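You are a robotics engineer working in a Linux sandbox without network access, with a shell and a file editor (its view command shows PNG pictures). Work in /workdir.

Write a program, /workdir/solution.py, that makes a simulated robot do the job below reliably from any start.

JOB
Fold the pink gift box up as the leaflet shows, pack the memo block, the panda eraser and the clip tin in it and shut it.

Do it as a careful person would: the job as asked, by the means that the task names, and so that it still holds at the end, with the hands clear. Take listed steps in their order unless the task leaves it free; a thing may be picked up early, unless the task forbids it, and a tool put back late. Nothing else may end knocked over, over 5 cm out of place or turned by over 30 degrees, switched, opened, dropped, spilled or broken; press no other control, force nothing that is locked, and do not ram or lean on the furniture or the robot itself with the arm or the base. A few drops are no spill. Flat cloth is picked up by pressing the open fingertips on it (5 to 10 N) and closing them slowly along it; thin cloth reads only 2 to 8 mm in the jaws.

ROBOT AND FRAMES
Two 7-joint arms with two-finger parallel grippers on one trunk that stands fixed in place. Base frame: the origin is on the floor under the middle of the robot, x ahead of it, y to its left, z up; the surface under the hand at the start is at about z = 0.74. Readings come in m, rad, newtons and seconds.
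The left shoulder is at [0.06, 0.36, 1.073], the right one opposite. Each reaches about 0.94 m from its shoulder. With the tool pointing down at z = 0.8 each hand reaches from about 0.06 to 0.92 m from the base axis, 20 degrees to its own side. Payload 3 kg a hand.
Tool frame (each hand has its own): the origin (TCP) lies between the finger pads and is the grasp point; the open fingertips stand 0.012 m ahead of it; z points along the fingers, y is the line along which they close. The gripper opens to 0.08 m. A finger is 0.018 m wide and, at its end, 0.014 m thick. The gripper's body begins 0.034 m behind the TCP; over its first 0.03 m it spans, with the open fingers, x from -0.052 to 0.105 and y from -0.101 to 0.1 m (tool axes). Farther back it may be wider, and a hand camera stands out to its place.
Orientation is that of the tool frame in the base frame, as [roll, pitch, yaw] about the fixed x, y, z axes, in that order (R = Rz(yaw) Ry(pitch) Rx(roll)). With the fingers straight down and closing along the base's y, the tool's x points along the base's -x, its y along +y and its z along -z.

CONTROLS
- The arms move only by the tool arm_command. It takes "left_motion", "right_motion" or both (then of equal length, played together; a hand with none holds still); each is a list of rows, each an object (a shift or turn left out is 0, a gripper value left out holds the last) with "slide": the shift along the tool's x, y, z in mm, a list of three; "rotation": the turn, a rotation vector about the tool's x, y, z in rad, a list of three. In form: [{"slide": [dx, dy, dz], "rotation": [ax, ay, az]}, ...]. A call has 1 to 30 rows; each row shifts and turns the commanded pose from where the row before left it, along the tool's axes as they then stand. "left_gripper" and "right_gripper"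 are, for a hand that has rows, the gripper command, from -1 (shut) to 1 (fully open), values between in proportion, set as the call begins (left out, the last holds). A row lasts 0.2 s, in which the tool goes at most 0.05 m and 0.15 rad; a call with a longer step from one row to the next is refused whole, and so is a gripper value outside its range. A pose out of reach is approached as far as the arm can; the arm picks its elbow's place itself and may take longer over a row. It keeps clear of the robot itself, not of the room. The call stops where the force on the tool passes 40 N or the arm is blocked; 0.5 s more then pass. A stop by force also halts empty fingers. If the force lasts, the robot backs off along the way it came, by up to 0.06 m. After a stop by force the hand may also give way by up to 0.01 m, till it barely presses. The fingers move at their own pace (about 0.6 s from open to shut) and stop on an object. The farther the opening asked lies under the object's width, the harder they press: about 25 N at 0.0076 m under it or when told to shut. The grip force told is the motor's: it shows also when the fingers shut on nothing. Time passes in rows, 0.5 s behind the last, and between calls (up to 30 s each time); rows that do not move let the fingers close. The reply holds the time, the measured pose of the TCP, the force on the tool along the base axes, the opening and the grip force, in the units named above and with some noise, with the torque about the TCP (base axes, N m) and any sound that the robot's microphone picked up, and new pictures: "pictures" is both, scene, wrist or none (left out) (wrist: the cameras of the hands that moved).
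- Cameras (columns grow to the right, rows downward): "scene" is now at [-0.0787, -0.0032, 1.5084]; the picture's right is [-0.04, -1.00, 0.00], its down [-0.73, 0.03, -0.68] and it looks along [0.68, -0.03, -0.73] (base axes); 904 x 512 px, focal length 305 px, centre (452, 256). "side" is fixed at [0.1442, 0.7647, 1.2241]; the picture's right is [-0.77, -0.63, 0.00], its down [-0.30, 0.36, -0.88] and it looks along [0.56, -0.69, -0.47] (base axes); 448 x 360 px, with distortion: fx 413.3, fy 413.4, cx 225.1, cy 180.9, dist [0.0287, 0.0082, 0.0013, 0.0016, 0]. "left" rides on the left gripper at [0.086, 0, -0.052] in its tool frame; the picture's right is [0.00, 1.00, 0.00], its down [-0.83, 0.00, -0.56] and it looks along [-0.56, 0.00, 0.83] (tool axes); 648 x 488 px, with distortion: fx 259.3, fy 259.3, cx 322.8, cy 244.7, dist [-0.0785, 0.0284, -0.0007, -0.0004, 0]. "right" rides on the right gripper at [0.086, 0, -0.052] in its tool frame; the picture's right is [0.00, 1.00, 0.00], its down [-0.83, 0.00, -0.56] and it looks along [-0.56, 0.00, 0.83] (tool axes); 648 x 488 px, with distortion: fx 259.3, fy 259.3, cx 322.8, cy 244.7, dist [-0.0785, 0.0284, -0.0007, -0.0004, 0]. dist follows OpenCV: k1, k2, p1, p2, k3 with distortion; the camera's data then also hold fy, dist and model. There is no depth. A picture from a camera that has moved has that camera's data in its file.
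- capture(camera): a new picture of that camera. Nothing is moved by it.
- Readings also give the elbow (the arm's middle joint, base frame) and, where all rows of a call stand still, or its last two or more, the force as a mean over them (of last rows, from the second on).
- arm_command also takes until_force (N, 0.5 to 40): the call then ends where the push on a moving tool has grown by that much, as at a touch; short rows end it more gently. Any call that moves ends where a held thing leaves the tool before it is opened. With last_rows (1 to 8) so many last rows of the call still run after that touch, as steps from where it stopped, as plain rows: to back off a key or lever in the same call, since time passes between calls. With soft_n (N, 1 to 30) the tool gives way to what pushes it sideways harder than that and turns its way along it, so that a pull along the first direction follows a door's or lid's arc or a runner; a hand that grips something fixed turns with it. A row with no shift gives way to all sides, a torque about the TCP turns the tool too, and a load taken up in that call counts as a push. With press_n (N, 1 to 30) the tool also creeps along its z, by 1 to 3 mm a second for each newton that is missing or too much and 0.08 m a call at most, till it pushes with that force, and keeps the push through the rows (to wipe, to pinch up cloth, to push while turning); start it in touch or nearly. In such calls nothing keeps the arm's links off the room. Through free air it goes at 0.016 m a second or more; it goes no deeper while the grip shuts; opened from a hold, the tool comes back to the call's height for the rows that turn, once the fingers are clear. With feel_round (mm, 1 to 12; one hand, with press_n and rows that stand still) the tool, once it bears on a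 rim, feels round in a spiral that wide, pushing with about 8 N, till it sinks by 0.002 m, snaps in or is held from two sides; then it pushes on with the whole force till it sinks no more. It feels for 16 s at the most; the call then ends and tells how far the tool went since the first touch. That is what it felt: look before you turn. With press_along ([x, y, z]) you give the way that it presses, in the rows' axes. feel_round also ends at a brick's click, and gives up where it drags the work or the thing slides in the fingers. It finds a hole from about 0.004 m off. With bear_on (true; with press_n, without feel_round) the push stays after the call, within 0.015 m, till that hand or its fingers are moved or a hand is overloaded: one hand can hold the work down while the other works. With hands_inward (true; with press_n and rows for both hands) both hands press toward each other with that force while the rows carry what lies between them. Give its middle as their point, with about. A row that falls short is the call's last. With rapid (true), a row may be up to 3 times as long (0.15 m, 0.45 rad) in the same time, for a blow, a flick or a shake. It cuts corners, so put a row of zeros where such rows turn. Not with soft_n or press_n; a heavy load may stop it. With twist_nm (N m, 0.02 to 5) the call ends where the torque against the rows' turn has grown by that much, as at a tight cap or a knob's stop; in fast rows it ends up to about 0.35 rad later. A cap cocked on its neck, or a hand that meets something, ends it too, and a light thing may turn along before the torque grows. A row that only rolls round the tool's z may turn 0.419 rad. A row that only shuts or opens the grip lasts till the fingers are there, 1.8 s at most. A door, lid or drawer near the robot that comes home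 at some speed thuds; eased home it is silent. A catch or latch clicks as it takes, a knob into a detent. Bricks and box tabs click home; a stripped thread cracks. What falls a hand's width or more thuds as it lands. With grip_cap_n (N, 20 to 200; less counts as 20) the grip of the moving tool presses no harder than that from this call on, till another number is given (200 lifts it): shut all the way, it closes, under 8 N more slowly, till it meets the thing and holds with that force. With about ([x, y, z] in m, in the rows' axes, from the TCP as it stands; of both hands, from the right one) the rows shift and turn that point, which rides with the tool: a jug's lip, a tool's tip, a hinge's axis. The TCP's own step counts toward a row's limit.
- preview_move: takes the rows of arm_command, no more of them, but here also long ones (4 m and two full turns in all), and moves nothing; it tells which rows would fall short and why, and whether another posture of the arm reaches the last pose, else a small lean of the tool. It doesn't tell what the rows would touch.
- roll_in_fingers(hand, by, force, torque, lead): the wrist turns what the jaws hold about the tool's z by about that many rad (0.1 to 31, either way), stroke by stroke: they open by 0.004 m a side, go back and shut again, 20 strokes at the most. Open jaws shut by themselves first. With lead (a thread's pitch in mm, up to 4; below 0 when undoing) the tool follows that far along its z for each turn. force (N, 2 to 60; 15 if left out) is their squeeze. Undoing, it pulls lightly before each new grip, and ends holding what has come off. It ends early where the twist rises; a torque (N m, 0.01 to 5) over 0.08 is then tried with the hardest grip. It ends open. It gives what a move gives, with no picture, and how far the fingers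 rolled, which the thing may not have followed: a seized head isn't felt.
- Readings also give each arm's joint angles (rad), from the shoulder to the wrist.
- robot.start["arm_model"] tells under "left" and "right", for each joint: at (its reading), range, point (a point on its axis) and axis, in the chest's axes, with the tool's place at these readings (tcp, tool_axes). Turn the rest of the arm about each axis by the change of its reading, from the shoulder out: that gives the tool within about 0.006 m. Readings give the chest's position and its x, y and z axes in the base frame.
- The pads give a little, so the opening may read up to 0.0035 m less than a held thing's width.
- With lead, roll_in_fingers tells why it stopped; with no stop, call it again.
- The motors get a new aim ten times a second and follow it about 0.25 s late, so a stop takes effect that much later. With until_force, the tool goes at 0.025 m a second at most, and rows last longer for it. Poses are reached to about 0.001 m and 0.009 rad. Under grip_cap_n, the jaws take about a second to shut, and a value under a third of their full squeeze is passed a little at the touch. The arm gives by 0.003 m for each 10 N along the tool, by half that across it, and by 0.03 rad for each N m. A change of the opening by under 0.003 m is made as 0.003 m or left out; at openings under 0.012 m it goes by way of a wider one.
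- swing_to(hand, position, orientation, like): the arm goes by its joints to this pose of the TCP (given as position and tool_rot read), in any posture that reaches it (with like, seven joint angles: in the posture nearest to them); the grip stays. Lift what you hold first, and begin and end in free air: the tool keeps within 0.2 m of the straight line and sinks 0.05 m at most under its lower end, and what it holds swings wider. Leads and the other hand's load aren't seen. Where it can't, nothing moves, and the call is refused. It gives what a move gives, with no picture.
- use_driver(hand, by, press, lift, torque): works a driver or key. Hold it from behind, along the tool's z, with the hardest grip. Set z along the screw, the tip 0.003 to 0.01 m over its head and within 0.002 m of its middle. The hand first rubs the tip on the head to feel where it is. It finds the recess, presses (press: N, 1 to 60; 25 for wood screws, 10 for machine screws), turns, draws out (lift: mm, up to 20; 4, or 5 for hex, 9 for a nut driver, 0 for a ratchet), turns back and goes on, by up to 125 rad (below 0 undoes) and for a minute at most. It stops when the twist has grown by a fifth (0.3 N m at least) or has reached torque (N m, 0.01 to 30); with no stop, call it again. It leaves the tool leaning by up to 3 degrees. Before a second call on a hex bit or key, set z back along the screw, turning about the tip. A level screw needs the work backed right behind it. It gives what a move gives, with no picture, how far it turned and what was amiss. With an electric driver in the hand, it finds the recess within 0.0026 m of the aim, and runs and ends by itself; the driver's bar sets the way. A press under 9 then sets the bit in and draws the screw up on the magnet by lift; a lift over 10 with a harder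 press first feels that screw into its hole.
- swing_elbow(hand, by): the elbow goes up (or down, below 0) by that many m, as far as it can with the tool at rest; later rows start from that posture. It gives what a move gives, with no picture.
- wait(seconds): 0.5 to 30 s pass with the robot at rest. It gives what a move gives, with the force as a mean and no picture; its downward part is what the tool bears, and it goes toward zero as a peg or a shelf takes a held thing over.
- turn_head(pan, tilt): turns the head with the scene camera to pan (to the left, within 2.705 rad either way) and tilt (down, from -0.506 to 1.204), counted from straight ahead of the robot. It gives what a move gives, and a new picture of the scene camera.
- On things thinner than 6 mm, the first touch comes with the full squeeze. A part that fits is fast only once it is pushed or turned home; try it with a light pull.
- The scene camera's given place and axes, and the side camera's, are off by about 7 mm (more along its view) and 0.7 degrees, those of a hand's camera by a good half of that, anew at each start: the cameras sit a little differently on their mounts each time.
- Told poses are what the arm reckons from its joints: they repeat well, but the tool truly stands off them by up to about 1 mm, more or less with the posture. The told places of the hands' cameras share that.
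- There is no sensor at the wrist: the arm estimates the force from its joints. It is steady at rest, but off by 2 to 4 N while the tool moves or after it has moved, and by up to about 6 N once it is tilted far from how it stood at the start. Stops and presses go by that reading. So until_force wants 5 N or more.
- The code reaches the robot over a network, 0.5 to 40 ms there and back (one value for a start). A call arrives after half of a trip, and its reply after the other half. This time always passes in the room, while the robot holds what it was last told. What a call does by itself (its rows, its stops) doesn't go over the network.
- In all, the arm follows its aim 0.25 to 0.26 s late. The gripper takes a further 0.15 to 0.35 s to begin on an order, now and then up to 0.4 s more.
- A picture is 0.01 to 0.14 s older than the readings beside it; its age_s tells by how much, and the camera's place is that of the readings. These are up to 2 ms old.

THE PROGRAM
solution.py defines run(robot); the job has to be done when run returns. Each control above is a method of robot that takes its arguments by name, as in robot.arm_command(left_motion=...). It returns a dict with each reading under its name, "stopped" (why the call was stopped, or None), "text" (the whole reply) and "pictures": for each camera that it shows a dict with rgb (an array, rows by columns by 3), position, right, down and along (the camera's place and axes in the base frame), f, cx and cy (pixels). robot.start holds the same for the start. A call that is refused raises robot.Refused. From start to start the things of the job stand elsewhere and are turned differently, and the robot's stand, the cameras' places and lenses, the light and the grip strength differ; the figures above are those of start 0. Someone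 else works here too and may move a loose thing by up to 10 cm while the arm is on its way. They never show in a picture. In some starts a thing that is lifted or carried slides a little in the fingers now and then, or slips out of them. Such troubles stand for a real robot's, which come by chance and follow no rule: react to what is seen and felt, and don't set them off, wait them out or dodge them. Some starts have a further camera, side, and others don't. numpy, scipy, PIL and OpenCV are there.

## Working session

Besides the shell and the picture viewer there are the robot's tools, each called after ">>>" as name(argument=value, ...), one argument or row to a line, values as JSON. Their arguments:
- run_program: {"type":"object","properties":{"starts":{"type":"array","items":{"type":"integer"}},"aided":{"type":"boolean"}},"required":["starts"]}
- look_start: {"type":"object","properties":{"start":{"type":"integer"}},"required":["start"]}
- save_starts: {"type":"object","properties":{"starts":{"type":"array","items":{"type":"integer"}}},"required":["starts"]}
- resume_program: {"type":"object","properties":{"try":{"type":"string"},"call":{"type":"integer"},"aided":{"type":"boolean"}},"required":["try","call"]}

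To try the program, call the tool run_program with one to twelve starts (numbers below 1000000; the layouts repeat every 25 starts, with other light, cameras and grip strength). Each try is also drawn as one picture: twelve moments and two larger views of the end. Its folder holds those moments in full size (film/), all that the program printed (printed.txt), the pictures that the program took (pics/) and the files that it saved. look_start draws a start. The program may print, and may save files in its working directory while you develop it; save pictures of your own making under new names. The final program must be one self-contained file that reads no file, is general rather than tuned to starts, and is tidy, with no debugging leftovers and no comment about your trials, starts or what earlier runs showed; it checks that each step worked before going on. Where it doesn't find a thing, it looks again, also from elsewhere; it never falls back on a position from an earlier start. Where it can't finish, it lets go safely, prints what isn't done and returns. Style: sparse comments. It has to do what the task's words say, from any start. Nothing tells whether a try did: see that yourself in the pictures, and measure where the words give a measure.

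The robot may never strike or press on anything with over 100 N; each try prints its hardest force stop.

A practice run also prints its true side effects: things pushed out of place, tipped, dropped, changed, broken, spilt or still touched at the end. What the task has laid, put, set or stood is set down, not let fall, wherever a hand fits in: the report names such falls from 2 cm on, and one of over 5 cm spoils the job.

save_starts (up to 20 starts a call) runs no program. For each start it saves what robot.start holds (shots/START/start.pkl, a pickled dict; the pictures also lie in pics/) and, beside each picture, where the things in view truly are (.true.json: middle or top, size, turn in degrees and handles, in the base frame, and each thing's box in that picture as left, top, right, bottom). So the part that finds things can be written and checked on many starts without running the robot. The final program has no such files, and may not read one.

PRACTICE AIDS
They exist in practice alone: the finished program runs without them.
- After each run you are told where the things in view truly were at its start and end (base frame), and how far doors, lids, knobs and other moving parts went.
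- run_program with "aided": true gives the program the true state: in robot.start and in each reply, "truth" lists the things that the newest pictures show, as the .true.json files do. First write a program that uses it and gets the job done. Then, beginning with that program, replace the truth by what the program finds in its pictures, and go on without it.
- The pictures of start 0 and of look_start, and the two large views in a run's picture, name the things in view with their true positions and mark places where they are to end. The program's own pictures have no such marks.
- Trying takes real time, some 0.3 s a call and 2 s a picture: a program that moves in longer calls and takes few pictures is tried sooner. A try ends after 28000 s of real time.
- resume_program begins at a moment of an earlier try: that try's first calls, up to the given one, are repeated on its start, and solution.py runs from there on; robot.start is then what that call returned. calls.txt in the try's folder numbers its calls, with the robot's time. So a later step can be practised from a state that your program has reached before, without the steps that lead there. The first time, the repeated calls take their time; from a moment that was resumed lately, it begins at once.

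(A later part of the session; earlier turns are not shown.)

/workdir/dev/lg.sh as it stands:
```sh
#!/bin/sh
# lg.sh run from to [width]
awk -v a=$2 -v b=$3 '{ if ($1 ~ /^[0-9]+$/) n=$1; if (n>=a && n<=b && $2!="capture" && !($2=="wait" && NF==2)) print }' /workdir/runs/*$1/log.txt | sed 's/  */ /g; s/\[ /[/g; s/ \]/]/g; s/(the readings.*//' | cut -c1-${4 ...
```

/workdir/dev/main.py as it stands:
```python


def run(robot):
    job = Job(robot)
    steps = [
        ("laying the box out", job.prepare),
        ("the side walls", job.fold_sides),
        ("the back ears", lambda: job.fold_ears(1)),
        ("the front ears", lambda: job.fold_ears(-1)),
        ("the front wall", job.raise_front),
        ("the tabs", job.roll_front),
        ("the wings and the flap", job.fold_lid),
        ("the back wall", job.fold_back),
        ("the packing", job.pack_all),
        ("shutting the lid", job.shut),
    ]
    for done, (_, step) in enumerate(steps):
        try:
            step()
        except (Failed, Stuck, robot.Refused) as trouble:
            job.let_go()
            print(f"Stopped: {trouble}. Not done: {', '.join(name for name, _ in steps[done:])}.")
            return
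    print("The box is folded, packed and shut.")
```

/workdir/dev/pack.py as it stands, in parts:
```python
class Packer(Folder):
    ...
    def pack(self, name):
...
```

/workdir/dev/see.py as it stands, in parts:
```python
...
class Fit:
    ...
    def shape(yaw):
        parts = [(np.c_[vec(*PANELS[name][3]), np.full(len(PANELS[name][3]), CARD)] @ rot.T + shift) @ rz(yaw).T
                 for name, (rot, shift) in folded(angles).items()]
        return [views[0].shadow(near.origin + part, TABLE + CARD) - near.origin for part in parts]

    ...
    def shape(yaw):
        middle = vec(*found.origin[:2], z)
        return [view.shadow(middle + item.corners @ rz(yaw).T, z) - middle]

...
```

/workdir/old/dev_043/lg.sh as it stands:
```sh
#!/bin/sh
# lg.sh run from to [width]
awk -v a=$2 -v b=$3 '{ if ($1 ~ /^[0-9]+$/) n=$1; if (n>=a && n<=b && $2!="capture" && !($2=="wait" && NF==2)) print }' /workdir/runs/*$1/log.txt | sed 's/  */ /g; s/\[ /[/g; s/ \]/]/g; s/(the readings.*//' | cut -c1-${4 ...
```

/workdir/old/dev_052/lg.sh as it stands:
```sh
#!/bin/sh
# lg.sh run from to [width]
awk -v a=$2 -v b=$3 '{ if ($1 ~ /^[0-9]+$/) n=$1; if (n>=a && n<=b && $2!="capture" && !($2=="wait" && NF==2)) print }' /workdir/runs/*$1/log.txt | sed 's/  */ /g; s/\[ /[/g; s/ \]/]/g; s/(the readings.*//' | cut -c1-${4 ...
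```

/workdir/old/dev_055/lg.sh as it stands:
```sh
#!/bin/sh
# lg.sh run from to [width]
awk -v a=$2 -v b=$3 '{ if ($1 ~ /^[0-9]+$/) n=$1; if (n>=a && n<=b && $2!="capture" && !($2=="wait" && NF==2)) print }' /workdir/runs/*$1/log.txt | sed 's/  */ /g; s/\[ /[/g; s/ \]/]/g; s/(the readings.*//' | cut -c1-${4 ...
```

```bash
cd /workdir; sh dev/lg.sh 060_start67 44 51 210; echo ...; sh dev/lg.sh 060_start67 316 323 210;  echo ...; sh dev/lg.sh 060_start63 208 215 210; cat dev/dbg.py
```

```text
44 l [-0.1 69.8 200.8] F [0 0 -1] w80 |o27 [1 2 1] 1 
FIT v11 left good 146 0.75 at [597.9 178.8] 4.6 doubt [0.1 0.2 0.1] err [-0.5 -1.4] -0.1 
47 l [-161.3 55.3 29.1] F [-2 -1 1] w0/18N |o25 [0 1 1] 0 
48 l [-161.2 55.3 19.6] e[-0.2 0.3 1.9] F [-1 2 0] w0/18N |o25 [0 1 1] 0 
HARD at call 49
49 l [-160. 55.3 12.6] e[1. 0.3 4.9] F [-1 -2 1] w0 |o2 [1 1 1] 0 stopped in row 11 (left hand): the force on the tool passed its limit at 40 N 
RETREAT Stuck('stopped in row 11 (left hand): the force on the tool passed its limit at 40 N (the call 49
50 l [-160.6 55.3 149.] F [-1 1 -1] w0 |o2 [1 2 1] 0 
51 r [9.7 -65.3 41.3] e[0.6 -0.1 25.] F [0 1 -1] w80 |o2 [1 2 1] 0 
...
316 r [0.2 -69.5 43.4] e[0.2 -0.9 3.8] F [0 -2 8] w34 |o15 [1 -1 1] -0 wt=98 iw=25 lfe=92 rfe=92 
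317 r [0.6 -68.2 34.3] e[0.6 -1.4 4.6] F [1 0 1] w31/3N |o16 [1 -1 1] -0 iw=44 stopped in row 5 (right hand): the held thing left the tool; the commanded pose is now the measured one
318 r [0.8 -68. 33.2] e[0.8 -1.2 3.5] F [-2 -5 9] w31/4N |o15 [1 -1 1] -0 fw=90 
319 r [1. -68. 27.7] e[1. -1.2 4.] F [0 -4 10] w31/4N |o15 [1 -1 1] -0 iw=49 
320 r [1.2 -68. 21.7] e[1.2 -1.2 4.] F [0 -6 10] w32/4N |o15 [1 -1 1] -0 iw=53 
HARD at call 321
321 r [1.8 -68.3 21.8] e[1.8 4.7 4.1] F [-2 -1 4] w24/22N |o3 [2 3 2] -0 iw=65 fw=89 wt=94 rfe=90 lfe=90 rs=90 ls=90 stopped in row 2 (left hand): the force on the tool passed its limit at 40 N 
322 r [1.9 -68.8 21.] F [0 2 0] w35 |o3 [2 -2 2] -0 iw=59 fw=88 wt=89 
RETREAT Stuck('stopped in row 2 (left hand): the force on the tool passed its limit at 40 N (the r call 322
323 r [2.4 -68. 149.1] F [-1 0 -1] w34 |o3 [2 -9 1] -0 iw=32 wt=57 rbe=92 fw=52 rfe=88 lfe=88 
...
208 r [1.2 -72.1 45.7] e[1.2 -0.3 2.9] F [0 1 4] w40 |o18 [0 1 1] 0 wt=97 iw=12 rfe=92 lfe=92 rs=91 
209 r [1.8 -69. 44.] e[1.8 -0.4 4.4] F [2 2 6] w36 |o16 [0 1 1] 0 wt=98 iw=24 ls=90 
210 r [2.1 -67.9 34.8] e[2.1 -1.1 5.1] F [0 -1 9] w32/3N |o16 [0 1 1] 0 iw=44 rfe=91 
211 r [2.5 -67.4 28.1] e[2.5 -0.6 4.4] F [1 -2 8] w32/3N |o15 [0 1 1] 0 iw=49 fw=90 
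212 r [2.2 -67.5 21.6] e[2.2 -0.7 3.9] F [1 0 6] w31/2N |o16 [0 1 1] 0 iw=54 lfe=91 
HARD at call 213
213 r [3.5 -68.7 22.6] e[3.5 4.3 4.9] F [-1 0 4] w22/22N |o3 [2 4 2] 0 iw=74 wt=88 rfe=90 lfe=90 rs=89 ls=89 stopped in row 2 (left hand): the force on the tool passed its limit at 40 N 
214 r [2.6 -68.7 21.2] F [0 3 4] w35 |o3 [2 4 1] 0 iw=67 fw=88 
RETREAT Stuck('stopped in row 2 (left hand): the force on the tool passed its limit at 40 N (the r call 214
215 r [3. -67.6 149.] F [1 1 1] w34 |o3 [2 -4 2] -1 iw=36 wt=56 fw=51 rfe=88 

np.set_printoptions(precision=1,suppress=True,linewidth=200)
import pickle, time as _t
LOG=open('log.txt','w'); JNT=open('joints.txt','w')
def log(*a): print(*a,file=LOG,flush=True)
def say(*a): print(*a); log(*a)
def tname(n):
    n=n.replace('far ','right ').replace('near ','left ')
    return {'far':'right side','near':'left side','front':'front wall','back':'back wall','top':'wall top','inner':'inner wall','flap':'lid flap','right wing':'right lid wing','left wing':'left lid wing'}.get(n,n)
class Spy:
    def __init__(s,robot):
        s.r=robot; s.start=robot.start; s.Refused=robot.Refused; s.T={}; s.last={}; s.n=0; s.hard=0; s.seen=set(); s.job=None; s.upd(robot.start); s.time=0
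    def upd(s,r):
        s.now={t['name'].replace('pink gift box ',''):t for t in r.get('truth') or []}
        s.T.update(s.now); s.time=r.get('time',s.__dict__.get('time',0))
    def changed(s,n,v):
        if abs(s.last.get(n,0)-v)<0.7: return False
        s.last[n]=v; return True
    def angles(s):
        return ' '.join(''.join(w[0] for w in n.split())+'=%.0f'%t['now'] for n,t in s.now.items() if 'now' in t and s.changed(n,t['now']))
    def __getattr__(s,name):
        def call(**a):
            r=getattr(s.r,name)(**a); s.n+=1; s.upd(r)
            if 'left_joint angles' in r: print(s.n,*r['left_joint angles'],*r['right_joint angles'],file=JNT,flush=True)
            if name!='arm_command': log(s.n,name,a.get('camera',''),s.angles(),*re.findall('heard.*',r.get('text',''))); return r
            if 'passed its limit' in r['text']:
                s.hard+=1; say('HARD at call',s.n)
                if s.hard>6: raise SystemExit('hard stops')
            extra=' '.join(l for l in r['text'].split('\n') if not l.startswith(('time','chest','head pan','stops so')) and 'joints allow' not in l and 'still pressing' not in l and 'mean force' not in l and l.split(':')[0] not in s.start)
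            if 'as much as was asked' in extra: extra='TOUCH'
            elif extra in s.seen: extra=extra[:25]
            s.seen.add(extra)
            F=s.job.box; b=s.now.get('pink gift box')
            for h in HANDS:
                if h+'_motion' in a:
                    q=1000*vec(*r[h+'_position']); Q=Rotation.from_euler('xyz',r[h+'_tool_rot']).as_matrix(); p,R=s.job.arms.aim[h]; e=F.axes.T@(q-p); ea=np.degrees(Rotation.from_matrix(R.T@Q).magnitude())
                    log(s.n,h[0],F.into(q).round(1),'e%s'%e if abs(e).max()>1.5 else '','ea%.0f'%ea if ea>1.5 else '','F',(F.axes.T@vec(*r[h+'_force'])).round().astype(int),'w%.0f'%(1000*r[h+'_gripper_width'])+('/%.0fN'%r[h+'_gripper_force'] if r[h+'_gripper_force']>2 else ''),'|o%.0f'%np.linalg.norm(r[HANDS[h=='left']+'_force']),b and F.into(vec(*b['centre'])*1000).round().astype(int),b and '%.0f'%(b['yaw']-F.yaw),b and b['tilt'] or '',s.angles(),extra[:260])
            return r
        return call
    def true_frame(s):
        K={'pink gift box':(0,0),'right side':(91.5,0),'left side':(-91.5,0),'front wall':(0,-81.6),'back wall':(0,81.6)}
        g=lambda n:abs(s.now[n]['now'])<1 if n in s.now else False
        if g('back wall'): K['lid']=(0,130.6)
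        if g('back wall') and g('lid'): K['lid flap']=(0,283.6)
        if g('front wall'): K['wall top']=(0,-130.5)
        P=[(K[n],(t.get('pivot') or t['centre'])[:2]) for n,t in s.now.items() if n in K]
        if len(P)<2: return None
        a=np.array([p[0] for p in P],float); b=1000*np.array([p[1] for p in P])
        a0,b0=a.mean(0),b.mean(0); za=(a-a0)@[1,1j]; zb=(b-b0)@[1,1j]; yaw=np.degrees(np.angle((zb*za.conj()).sum()))
        return Frame(*(b0-rz(yaw)[:2,:2]@a0),740,yaw)
class DJob(Job):
    def __init__(s,robot):
        s.spy=Spy(robot); s.spy.job=s; super().__init__(s.spy); s.k=0
    def view(s,camera):
        v=super().view(camera); s.k+=1; t=s.spy.true_frame()
        pic={k:x for k,x in v.picture.items() if k!='rgb'}; pic['png']=cv2.imencode('.png',v.picture['rgb'])[1]
        pickle.dump(dict(camera=camera,pic=pic,mount=v.mount,box=(*s.box.origin,s.box.yaw),angles=s.angles,true=t and (*t.origin,t.yaw),truth=s.spy.now,call=s.spy.n,stage=getattr(s,'stage',''),mounts=s.mounts),open('v%03d.pkl'%s.k,'wb'))
        return v
    def fit(s,view,angles,loose):
        f=super().fit(view,angles,loose); loose=loose or [n for n in ('back','lid') if n in angles]; t=s.spy.true_frame()
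        log('FIT v%d'%s.k,view.camera,'good' if f.good else 'BAD',f.matched,'%.2f'%f.share,'at',f.box.origin[:2],'%.1f'%f.box.yaw,'doubt',f.doubt[:3],t and 'err %s %.1f'%(t.into(f.box.origin)[:2],f.box.yaw-t.yaw),' '.join('%s=%.0f(%s)'%(n,f.angles[n],s.spy.now.get(tname(n),{}).get('now')) for n in loose))
        return f
    def sight(s,view,name,around,span):
        p=super().sight(view,name,around,span); t=s.spy.now.get(name)
        log('ITEM v%d'%s.k,name,p and p.origin[:2],t and 'true %s z%.0f tilt %s'%(vec(*t['centre'][:2])*1000,t['centre'][2]*1000,t['tilt']),p and t and 'dyaw %.0f'%((p.yaw-t['yaw']+45)%90-45)); return p
    def calibrate(s):
        super().calibrate(); t=s.spy.true_frame()
        log('CAL',s.mounts['left'].round(2).tolist(),s.mounts['right'].round(2).tolist(),t and 'err %s %.1f'%(t.into(s.box.origin)[:2],s.box.yaw-t.yaw))
    def do(s,name,*a):
        s.stage=name; log('STAGE',name,a,'call',s.spy.n,'t=%.0f'%s.spy.time); getattr(s,name)(*a); log('DONE',name,'edge',s.edge,'goal',s.goal.origin[:2],'tray',s.tray_reach())
        pickle.dump(dict(box=(*s.box.origin,s.box.yaw),angles=s.angles,mounts=s.mounts,edge=s.edge,tray=s.tray and (*s.tray.origin,s.tray.yaw),goal=s.goal and (*s.goal.origin,s.goal.yaw),bearing=s.arms.bearing,items={k:(*p.origin,p.yaw) for k,p in s.items.items()}),open('state%03d.pkl'%s.spy.n,'wb'))
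    def retreat(s):
        import sys
        say('RETREAT',repr(sys.exc_info()[1])[:90],'call',s.spy.n); super().retreat()
    def restore(s,path):
        d=pickle.load(open(path,'rb')); s.box=Frame(*d['box']); s.angles=d['angles']; s.mounts=d['mounts']; s.edge=d['edge']; s.tray=Frame(*d['tray']); s.goal=Frame(*d['goal'])
        s.arms.bearing=set(d['bearing']); s.items={k:Frame(*p) for k,p in d['items'].items()}; s.spy.n=int(path[-7:-4])
```

```bash
cd /workdir; grep -h "passed its limit" runs/0[4-6]*/log.txt | grep -v RETREAT | grep -o "passed its limit.*" | sort | uniq -c | sort -rn | head -20; grep -n "edge" runs/060_start65/log.txt | head -3;  grep -n "edge" runs/060_start67/log.txt | head -3; sed -n 114,118p runs/060_start65/calls.txt | cut -c1-400
```

```text
     61 passed its limit at 40 N (the readings are from after the stop); the commanded pose is now the measured one
      3 passed its limit at 42 N (the readings are from after the stop); the commanded pose is now the measured one
      2 passed its limit at 44 N (the readings are from after the stop); the commanded pose is now the measured one
      2 passed its limit at 41 N (the readings are from after the stop); the commanded pose is now the measured one
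      2 passed its limit at 40 N (the readings are from after the stop) (forearm on the other arm); the commanded pose is now the measured one
      1 passed its limit at 58 N (the readings are from after the stop); the commanded pose is now the measured one
      1 passed its limit at 50 N (the readings are from after the stop); the commanded pose is now the measured one
      1 passed its limit at 45 N (the readings are from after the stop); the commanded pose is now the measured one
      1 passed its limit at 40 N (the readings are from after the stop) (hand on the other arm); the commanded pose is now the measured one
      1 passed its limit at 40 N (the readings are from after the stop) (forearm on the other arm); the commanded pose
      1 passed its limit at 40 
42:DONE prepare edge 406.0 goal [591. 180.] tray -223.25089108385913
278:DONE fold_sides edge 406.0 goal [591. 180.] tray -223.25089108385913
315:DONE fold_ears edge 406.0 goal [552. 180.] tray -223.25089108385913
42:DONE prepare edge 406.0 goal [591. 180.] tray -127.32607174031867
242:DONE fold_sides edge 406.0 goal [591. 180.] tray -127.32607174031867
280:DONE fold_ears edge 406.0 goal [552. 180.] tray -127.32607174031867
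114 174.1 s arm_command
115 175.7 s arm_command
116 177.3 s arm_command
117 178.0 s arm_command
118 178.9 s arm_command
```

```bash
cd /workdir; ls runs/060_start65/film; python3 - <<'E'
from PIL import Image
import glob
f=sorted(glob.glob('/workdir/runs/060_start65/film/*'))
a,b=Image.open(f[0]),Image.open(f[-1]); print(a.size,b.size)
m=Image.new('RGB',(a.width+b.width,max(a.height,b.height))); m.paste(a,(0,0)); m.paste(b,(a.width,0)); m.thumbnail((1300,700)); m.save('/workdir/pics/cmp65.png')
E
cat > dev/final.sh <<'E'
#!/bin/sh
cd /workdir/dev; cat core.py shape.py see.py job0.py fold.py pack.py job1.py main.py > ../solution.py; cd ..; python3 -m py_compile solution.py; python3 -m pyflakes solution.py 2>/dev/null; wc -l solution.py
E
sh dev/final.sh
```

```text
00_0s.png
01_37s.png
02_76s.png
03_128s.png
04_178s.png
05_247s.png
06_348s.png
07_481s.png
08_629s.png
09_778s.png
10_911s.png
11_1067s.png
(640, 400) (640, 400)
1384 solution.py
```

View /workdir/pics/cmp65.png

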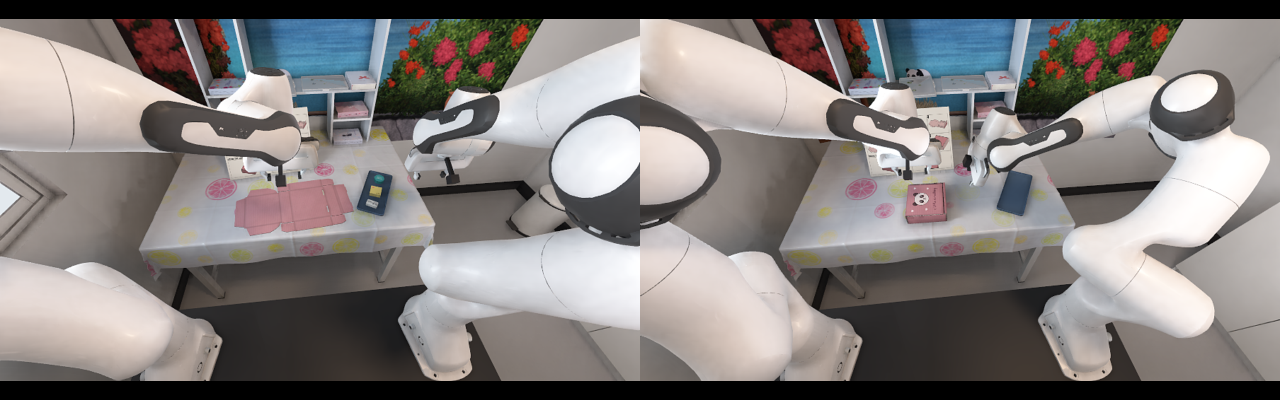

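>>> run_program(
  starts=[116,118,124],
)

```text
start 116: the program ran to its end; ended at 924 s after 481 calls; force stops 0; side effects: none; picture: runs/061_start116/film.png
truly, at the start (base frame, m): pink gift box middle [0.675, 0.045, 0.741], turned 33.0 degrees; memo block middle [0.702, -0.246, 0.753], turned 97.0 degrees; pink gift box inside top [0.674, 0.046, 0.743], turned 33.0 degrees; panda eraser middle [0.622, -0.252, 0.752], turned 88.0 degrees; clip tin middle [0.79, -0.239, 0.753], turned 94.0 degrees; pink gift box back wall middle [0.616, 0.133, 0.741], turned to -0.0 degrees (shut 90.0, open 0.0); pink gift box right back ear middle [0.714, 0.197, 0.741], turned to 0.0 degrees (shut 90.0, open 0.0); pink gift box lid middle [0.561, 0.218, 0.741], turned to -0.0 degrees (shut 90.0, open 0.0); pink gift box right side middle [0.772, 0.108, 0.741], turned to 0.0 degrees (shut 90.0, open 0.0); pink gift box right lid wing middle [0.648, 0.279, 0.741], turned to 0.0 degrees (shut 90.0, open 0.0); pink gift box left back ear middle [0.52, 0.069, 0.741], turned to 0.0 degrees (shut 90.0, open 0.0); blue present tray middle [0.71, -0.245, 0.746], turned 4.0 degrees; pink gift box left lid wing middle [0.471, 0.163, 0.741], turned to 0.0 degrees (shut 90.0, open 0.0); pink gift box left side middle [0.577, -0.019, 0.741], turned to 0.0 degrees (shut 90.0, open 0.0); pink gift box left front ear middle [0.636, -0.109, 0.741], turned to -0.0 degrees (shut 90.0, open 0.0); pink gift box lid flap middle [0.508, 0.299, 0.741], turned to 0.0 degrees (shut 90.0, open 0.0)
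truly, at the end (base frame, m): pink gift box middle [0.603, 0.072, 0.741], turned 0.0 degrees; memo block middle [0.639, 0.087, 0.752], turned 90.0 degrees; pink gift box inside top [0.603, 0.073, 0.743], turned 0.0 degrees; panda eraser middle [0.603, 0.036, 0.751], turned -180.0 degrees; clip tin middle [0.569, 0.088, 0.752], turned 80.0 degrees; pink gift box wall top middle [0.603, -0.007, 0.791], turned to 80.1 degrees (shut 90.0, open 0.0); pink gift box front wall middle [0.603, -0.01, 0.766], turned to 89.5 degrees (shut 90.0, open 0.0); pink gift box inner wall middle [0.603, -0.003, 0.768], turned to 99.1 degrees (shut 90.0, open 0.0); pink gift box lid flap middle [0.603, 0.001, 0.765], turned to 85.3 degrees (shut 90.0, open 0.0); pink gift box right front ear middle [0.666, -0.007, 0.766], turned to 89.6 degrees (shut 90.0, open 0.0); pink gift box left front ear middle [0.541, -0.007, 0.766], turned to 89.6 degrees (shut 90.0, open 0.0); pink gift box lid middle [0.603, 0.079, 0.788], turned to 94.3 degrees (shut 90.0, open 0.0); pink gift box left lid wing middle [0.516, 0.076, 0.769], turned to 88.1 degrees (shut 90.0, open 0.0); blue present tray middle [0.71, -0.245, 0.746], turned 4.0 degrees; pink gift box left side middle [0.512, 0.072, 0.766], turned to 89.5 degrees (shut 90.0, open 0.0); pink gift box left back ear middle [0.539, 0.15, 0.766], turned to 89.8 degrees (shut 90.0, open 0.0)
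truly, parts that move: pink gift box back wall turns from 90 (shut) to 0 (open) degrees: -0 at the start, -8.6 to 90.6 on the way, 87.6 at the end; pink gift box right back ear turns from 90 (shut) to 0 (open) degrees: 0 at the start, -21.6 to 157.8 on the way, 89.8 at the end; pink gift box lid turns from 90 (shut) to 0 (open) degrees: -0 at the start, -0.4 to 94.3 on the way, 94.3 at the end; pink gift box right side turns from 90 (shut) to 0 (open) degrees: 0 at the start, 0 to 145.7 on the way, 89.5 at the end; pink gift box right lid wing turns from 90 (shut) to 0 (open) degrees: 0 at the start, 0 to 150.7 on the way, 87.8 at the end; pink gift box left back ear turns from 90 (shut) to 0 (open) degrees: 0 at the start, -21.9 to 157.4 on the way, 89.8 at the end; pink gift box left lid wing turns from 90 (shut) to 0 (open) degrees: 0 at the start, 0 to 151.4 on the way, 88.1 at the end; pink gift box left side turns from 90 (shut) to 0 (open) degrees: 0 at the start, 0 to 145.7 on the way, 89.5 at the end
The box is folded, packed and shut.

start 118: the program ran to its end; ended at 891 s after 470 calls; force stops 0; side effects: none; picture: runs/061_start118/film.png
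truly, at the start (base frame, m): pink gift box middle [0.647, 0.168, 0.741], turned -10.0 degrees; memo block middle [0.558, -0.177, 0.753], turned 172.0 degrees; pink gift box inside top [0.647, 0.169, 0.743], turned -10.0 degrees; panda eraser middle [0.543, -0.255, 0.752], turned 163.0 degrees; clip tin middle [0.575, -0.09, 0.753], turned 169.0 degrees; pink gift box back wall middle [0.665, 0.272, 0.741], turned to -0.0 degrees (shut 90.0, open 0.0); pink gift box right side middle [0.761, 0.148, 0.741], turned to 0.0 degrees (shut 90.0, open 0.0); pink gift box front wall middle [0.629, 0.063, 0.741], turned to -0.0 degrees (shut 90.0, open 0.0); pink gift box left side middle [0.532, 0.187, 0.741], turned to 0.0 degrees (shut 90.0, open 0.0); pink gift box right back ear middle [0.779, 0.252, 0.741], turned to 0.0 degrees (shut 90.0, open 0.0); pink gift box wall top middle [0.624, 0.035, 0.741], turned to -0.0 degrees (shut 90.0, open 0.0); blue present tray middle [0.56, -0.169, 0.746], turned 79.0 degrees; pink gift box left back ear middle [0.55, 0.291, 0.741], turned to 0.0 degrees (shut 90.0, open 0.0); pink gift box right front ear middle [0.743, 0.042, 0.741], turned to -0.0 degrees (shut 90.0, open 0.0); pink gift box left front ear middle [0.514, 0.081, 0.741], turned to -0.0 degrees (shut 90.0, open 0.0); pink gift box inner wall middle [0.619, 0.008, 0.741], turned to 0.0 degrees (shut 90.0, open 0.0)
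truly, at the end (base frame, m): pink gift box middle [0.56, 0.109, 0.741], turned -1.0 degrees; memo block middle [0.596, 0.125, 0.752], turned 89.0 degrees; pink gift box inside top [0.56, 0.11, 0.743], turned -1.0 degrees; panda eraser middle [0.558, 0.076, 0.751], turned 179.0 degrees; clip tin middle [0.523, 0.127, 0.752], turned 138.0 degrees; pink gift box wall top middle [0.559, 0.03, 0.791], turned to 80.3 degrees (shut 90.0, open 0.0); pink gift box front wall middle [0.559, 0.027, 0.766], turned to 89.5 degrees (shut 90.0, open 0.0); pink gift box inner wall middle [0.559, 0.034, 0.768], turned to 98.8 degrees (shut 90.0, open 0.0); pink gift box lid flap middle [0.559, 0.038, 0.765], turned to 85.3 degrees (shut 90.0, open 0.0); blue present tray middle [0.559, -0.168, 0.746], turned 79.0 degrees; pink gift box left front ear middle [0.497, 0.031, 0.766], turned to 89.6 degrees (shut 90.0, open 0.0); pink gift box right front ear middle [0.622, 0.03, 0.766], turned to 89.6 degrees (shut 90.0, open 0.0); pink gift box lid middle [0.56, 0.116, 0.788], turned to 94.3 degrees (shut 90.0, open 0.0); pink gift box left lid wing middle [0.473, 0.114, 0.769], turned to 88.1 degrees (shut 90.0, open 0.0); pink gift box left side middle [0.469, 0.11, 0.766], turned to 89.6 degrees (shut 90.0, open 0.0); pink gift box left back ear middle [0.497, 0.188, 0.766], turned to 89.8 degrees (shut 90.0, open 0.0)
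truly, parts that move: pink gift box back wall turns from 90 (shut) to 0 (open) degrees: -0 at the start, -9.8 to 90.5 on the way, 87.6 at the end; pink gift box right side turns from 90 (shut) to 0 (open) degrees: 0 at the start, 0 to 146.2 on the way, 89.6 at the end; pink gift box front wall turns from 90 (shut) to 0 (open) degrees: -0 at the start, -1.8 to 91.3 on the way, 89.5 at the end; pink gift box left side turns from 90 (shut) to 0 (open) degrees: 0 at the start, 0 to 145.6 on the way, 89.6 at the end; pink gift box right back ear turns from 90 (shut) to 0 (open) degrees: 0 at the start, -22.9 to 159 on the way, 89.8 at the end; pink gift box wall top turns from 90 (shut) to 0 (open) degrees: -0 at the start, -0.5 to 98.5 on the way, 80.3 at the end; pink gift box left back ear turns from 90 (shut) to 0 (open) degrees: 0 at the start, -21.6 to 156.3 on the way, 89.8 at the end; pink gift box right front ear turns from 90 (shut) to 0 (open) degrees: -0 at the start, -22.6 to 156.6 on the way, 89.6 at the end
The box is folded, packed and shut.

start 124: the program ran to its end; ended at 874 s after 462 calls; force stops 0; side effects: none; picture: runs/061_start124/film.png
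truly, at the start (base frame, m): pink gift box middle [0.642, 0.156, 0.741], turned -13.0 degrees; memo block middle [0.675, -0.218, 0.753], turned -42.0 degrees; pink gift box inside top [0.643, 0.157, 0.743], turned -13.0 degrees; panda eraser middle [0.732, -0.161, 0.752], turned -51.0 degrees; clip tin middle [0.614, -0.281, 0.753], turned -45.0 degrees; blue present tray middle [0.67, -0.224, 0.746], turned -135.0 degrees; pink gift box left side middle [0.529, 0.182, 0.741], turned to 0.0 degrees (shut 90.0, open 0.0); pink gift box left front ear middle [0.505, 0.077, 0.741], turned to -0.0 degrees (shut 90.0, open 0.0); pink gift box front wall middle [0.618, 0.052, 0.741], turned to -0.0 degrees (shut 90.0, open 0.0); pink gift box left back ear middle [0.553, 0.285, 0.741], turned to 0.0 degrees (shut 90.0, open 0.0); pink gift box back wall middle [0.666, 0.259, 0.741], turned to -0.0 degrees (shut 90.0, open 0.0); pink gift box wall top middle [0.612, 0.025, 0.741], turned to -0.0 degrees (shut 90.0, open 0.0); pink gift box inner wall middle [0.606, -0.002, 0.741], turned to 0.0 degrees (shut 90.0, open 0.0); pink gift box right side middle [0.755, 0.13, 0.741], turned to 0.0 degrees (shut 90.0, open 0.0); pink gift box right front ear middle [0.731, 0.025, 0.741], turned to -0.0 degrees (shut 90.0, open 0.0); pink gift box right back ear middle [0.779, 0.233, 0.741], turned to 0.0 degrees (shut 90.0, open 0.0)
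truly, at the end (base frame, m): pink gift box middle [0.562, 0.069, 0.741], turned -1.0 degrees; memo block middle [0.597, 0.085, 0.752], turned -90.0 degrees; pink gift box inside top [0.562, 0.071, 0.743], turned -1.0 degrees; panda eraser middle [0.561, 0.034, 0.751], turned 0.0 degrees; clip tin middle [0.524, 0.087, 0.752], turned -59.0 degrees; pink gift box wall top middle [0.561, -0.009, 0.791], turned to 80.8 degrees (shut 90.0, open 0.0); pink gift box front wall middle [0.561, -0.012, 0.766], turned to 89.5 degrees (shut 90.0, open 0.0); pink gift box inner wall middle [0.561, -0.005, 0.767], turned to 98.3 degrees (shut 90.0, open 0.0); pink gift box lid flap middle [0.561, -0.001, 0.764], turned to 84.8 degrees (shut 90.0, open 0.0); pink gift box right front ear middle [0.624, -0.01, 0.766], turned to 89.6 degrees (shut 90.0, open 0.0); pink gift box left front ear middle [0.499, -0.008, 0.766], turned to 89.6 degrees (shut 90.0, open 0.0); pink gift box lid middle [0.562, 0.076, 0.787], turned to 94.9 degrees (shut 90.0, open 0.0); blue present tray middle [0.67, -0.224, 0.746], turned -135.0 degrees; pink gift box left lid wing middle [0.474, 0.075, 0.768], turned to 87.9 degrees (shut 90.0, open 0.0); pink gift box left side middle [0.47, 0.07, 0.766], turned to 89.7 degrees (shut 90.0, open 0.0); pink gift box left back ear middle [0.499, 0.148, 0.766], turned to 89.8 degrees (shut 90.0, open 0.0)
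truly, parts that move: pink gift box left side turns from 90 (shut) to 0 (open) degrees: 0 at the start, -0.1 to 146 on the way, 89.7 at the end; pink gift box left front ear turns from 90 (shut) to 0 (open) degrees: -0 at the start, -22.2 to 156.8 on the way, 89.6 at the end; pink gift box front wall turns from 90 (shut) to 0 (open) degrees: -0 at the start, -1.4 to 91.4 on the way, 89.5 at the end; pink gift box left back ear turns from 90 (shut) to 0 (open) degrees: 0 at the start, -22.5 to 156.2 on the way, 89.8 at the end; pink gift box back wall turns from 90 (shut) to 0 (open) degrees: -0 at the start, -8.6 to 90.5 on the way, 87.6 at the end; pink gift box wall top turns from 90 (shut) to 0 (open) degrees: -0 at the start, -0.5 to 98.5 on the way, 80.8 at the end; pink gift box inner wall turns from 90 (shut) to 0 (open) degrees: 0 at the start, 0 to 110.1 on the way, 98.3 at the end; pink gift box right side turns from 90 (shut) to 0 (open) degrees: 0 at the start, 0 to 146.3 on the way, 89.7 at the end
The box is folded, packed and shut.
```

View /workdir/runs/061_start116/film.png

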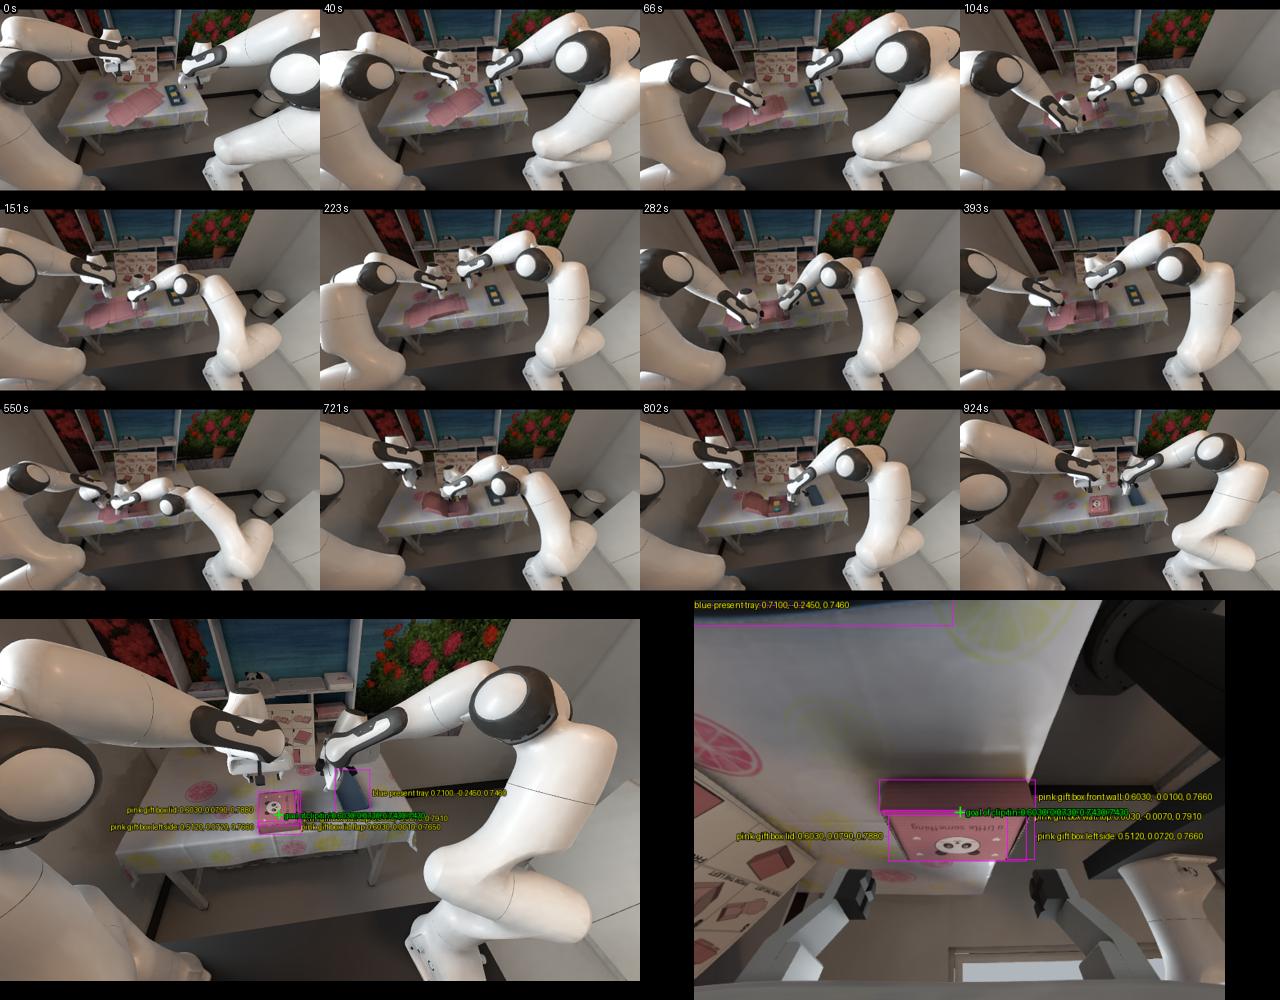

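```bash
cd /workdir; cp solution.py old/final_061.py; cp -r dev old/dev_061; ls start0/pics; ls old
```

```text
000_left.json
000_left.png
000_right.json
000_right.png
000_scene.json
000_scene.png
000_side.json
000_side.png
dev_043
dev_046
dev_052
dev_055
dev_061
final_061.py
```

```bash
cd /workdir; ls pics | grep -i -E "leaf|sheet|instr" ; ls pics | wc -l; ls -t pics | tail -30; ls runs | head -10
```

```text
8
cmp65.png
a.png
rect3.png
rect2.png
rect1.png
rect0.png
all_left.png
all_scene.png
003_start0
004_start0
005_start0
006_start0
007_start0
008_start0
009_start0
010_start0
011_start0
012_start0
```

```bash
cd /workdir; python3 -c "
from PIL import Image
import glob
for f in sorted(glob.glob('pics/rect*.png')): print(f, Image.open(f).size)"; ls runs/003_start0 runs/003_start0/pics; ls old/dev_043 | head -5; ls dev_old
```

```text
pics/rect0.png (1650, 960)
pics/rect1.png (1650, 960)
pics/rect2.png (1650, 960)
pics/rect3.png (1650, 960)
runs/003_start0:
calls.txt
film
film.png
pics
printed.txt
solution.py

runs/003_start0/pics:
000_left.json
000_left.png
000_right.json
000_right.png
000_scene.json
000_scene.png
000_side.json
000_side.png
001_left.json
001_left.png
002_left.json
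002_left.png
003_left.json
003_left.png
004_left.json
004_left.png
006_left.json
006_left.png
007_left.json
007_left.png
008_left.json
008_left.png
010_left.json
010_left.png
011_left.json
011_left.png
015_left.json
015_left.png
015_scene.json
015_scene.png
base0.py
base1.py
core.py
dbg.py
ev.py
base0.py
base1.py
core.py
dbg.py
fold.py
kin.py
lib.py
m.py
maps.py
p.py
p_full.py
see.py
shape.py
t1.py
t2.py
t3.py
t4.py
t5.py
t6.py
```

```bash
cd /workdir; python3 -c "
from PIL import Image
import glob
f=sorted(glob.glob('runs/003_start0/pics/0*_left.png'))[1:5]
m=Image.new('RGB',(1296,976))
for i,x in enumerate(f): m.paste(Image.open(x),(648*(i%2),488*(i//2)))
m.thumbnail((1000,760)); m.save('pics/leaf4.png')"
```

```text
(no output)
```

View /workdir/pics/leaf4.png

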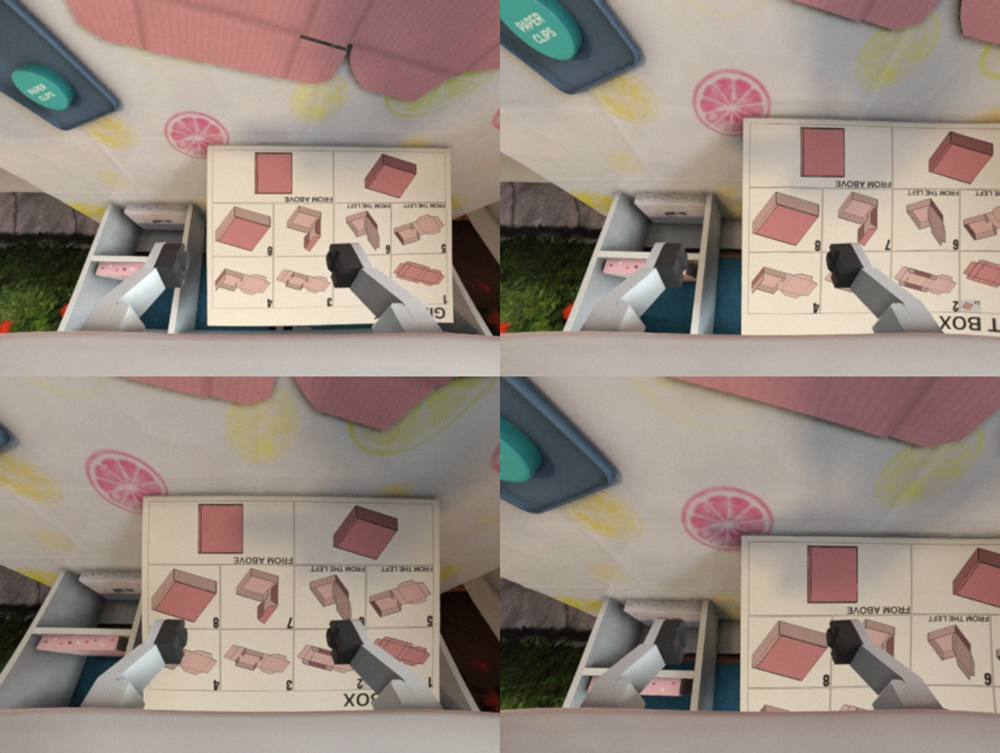

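```bash
cd /workdir; python3 -c "
from PIL import Image
import glob
f=sorted(glob.glob('runs/003_start0/pics/0*_left.png'))[1:5]
a=Image.open(f[1]).crop((310,235,648,335)).rotate(180).resize((1352,400),Image.LANCZOS); a.save('pics/leaf67.png')"
```

```text
(no output)
```

View /workdir/pics/leaf67.png

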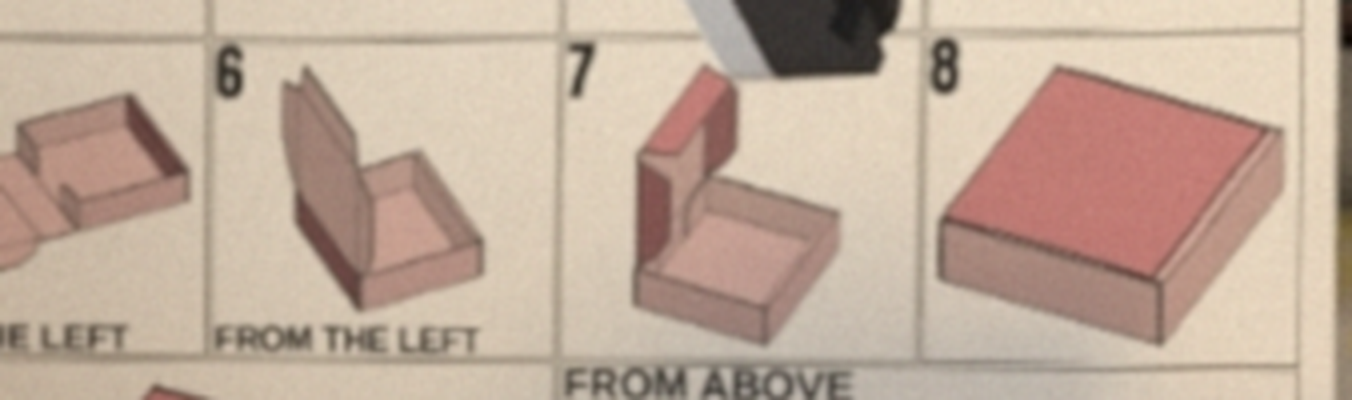

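```bash
cd /workdir; grep -n -E "STAGE|DONE" runs/060_start72/log.txt | cut -c1-110; sh dev/lg.sh 060_start72 $(grep "STAGE fold_back" runs/060_start72/log.txt | awk '{print $5}') $(grep "STAGE pack_all" runs/060_start72/log.txt | awk '{print $5}') 190
```

```text
1:STAGE prepare () call 0 t=0
51:DONE prepare edge 406.0 goal [591. 180.] tray -88.04485543355591
52:STAGE fold_sides () call 45 t=66
160:DONE fold_sides edge 406.0 goal [591. 180.] tray -88.04485543355591
161:STAGE fold_ears (1,) call 144 t=246
197:DONE fold_ears edge 406.0 goal [552. 180.] tray -88.04485543355591
198:STAGE fold_ears (-1,) call 176 t=315
223:DONE fold_ears edge 406.0 goal [552. 180.] tray -88.04485543355591
224:STAGE raise_front () call 198 t=369
267:DONE raise_front edge 406.0 goal [552. 180.] tray -88.04485543355591
268:STAGE roll_front () call 237 t=450
297:DONE roll_front edge 406.0 goal [552. 180.] tray -88.04485543355591
298:STAGE fold_lid () call 264 t=500
388:DONE fold_lid edge 406.0 goal [561.  80.] tray -88.04485543355591
389:STAGE fold_back () call 348 t=655
417:DONE fold_back edge 406.0 goal [561.  80.] tray -88.04485543355591
418:STAGE pack_all () call 373 t=713
526:DONE pack_all edge 406.0 goal [561.  80.] tray -88.04485543355591
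527:STAGE shut () call 447 t=831
577:DONE shut edge 406.0 goal [561.  80.] tray -88.04485543355591
FIT v33 left good 107 0.78 at [564.1 86.5] -0.2 doubt [0.8 0.5 0.2] err [-0.6 0.3] -0.2 far wing=87(88.0) near wing=88(86.8) flap=52(53.5)
DONE fold_lid edge 406.0 goal [561. 80.] tray -88.04485543355591
STAGE fold_back () call 348 t=655
349 l [1. 240.5 300.2] F [0 0 0] w80 |o26 [1 -1 2] 0 
350 r [-3.4 163.7 24.2] e[-2. -1.6 7.7] F [0 0 1] w30 |o1 [1 -2 2] 0 
351 r [-1.2 -85.8 120.] F [0 0 0] w60 |o1 [1 -2 2] 0 
352 swing_elbow 
353 r [-0.3 -86. 72.3] F [0 0 1] w60 |o1 [1 -2 2] 0 
354 r [-0.3 -86.2 72.4] F [-1 0 1] w60 |o1 [1 -2 2] 0 
355 r [-0.3 -85.7 64.3] e[-0.3 0.3 5.6] F [-1 -1 1] w60 |o1 [1 -1 2] 0 TOUCH
356 r [-0.1 -85.6 64.1] F [-2 -2 17] w60 |o1 [1 -1 2] 0 
357 l [-0.5 239.9 300.2] F [1 0 0] w80 |o16 [1 -1 2] 0 
FIT v34 left good 197 0.79 at [563.4 85.2] -0.4 doubt [0.5 0.6 0.1] err [-1.2 -0.4] -0.0 
360 l [-0.3 306.3 53.3] F [0 -1 1] w40 |o19 [2 1 2] 0 
361 l [-0.1 293. 28.6] F [0 0 0] w40 |o17 [2 1 2] 0 
362 l [-0.3 293.6 28.2] F [1 2 1] w3/26N |o17 [2 1 2] 0 lf=70 
363 l [-0.8 259. 131.8] F [1 3 0] w3/26N |o18 [2 1 3] 0 1 lf=53 lfe=90 rfe=90 l=15 
364 l [-0.7 175.3 205.7] F [1 1 0] w3/26N |o18 [1 1 2] 0 1 lf=38 lfe=90 rfe=90 l=14 
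365 l [0.4 65.8 229.3] F [3 1 1] w3/26N |o17 [2 1 2] 0 lf=23 l=10 
367 l [-0.4 210. 155.6] F [0 1 0] w3/26N |o17 [2 1 1] 0 lf=97 l=3 
369 l [-0.2 209.8 155.] F [0 0 -1] w40 |o17 [2 1 1] 0 lf=66 
370 l [-0.4 175.1 184.] F [0 0 -1] w40 |o17 [2 1 1] 0 lf=58 
371 l [-0.4 238.9 300.6] F [0 -1 0] w80 |o17 [2 1 1] 0 lf=54 lbe=91 bw=35 
FIT v35 left good 202 0.77 at [563.9 86.7] -0.1 doubt [0.5 0.8 0.1] err [-0.9 0.5] -0.1 back=35(34.9) lid=-0(None) flap=53(54.2)
DONE fold_back edge 406.0 goal [561. 80.] tray -88.04485543355591
STAGE pack_all () call 373 t=713
```

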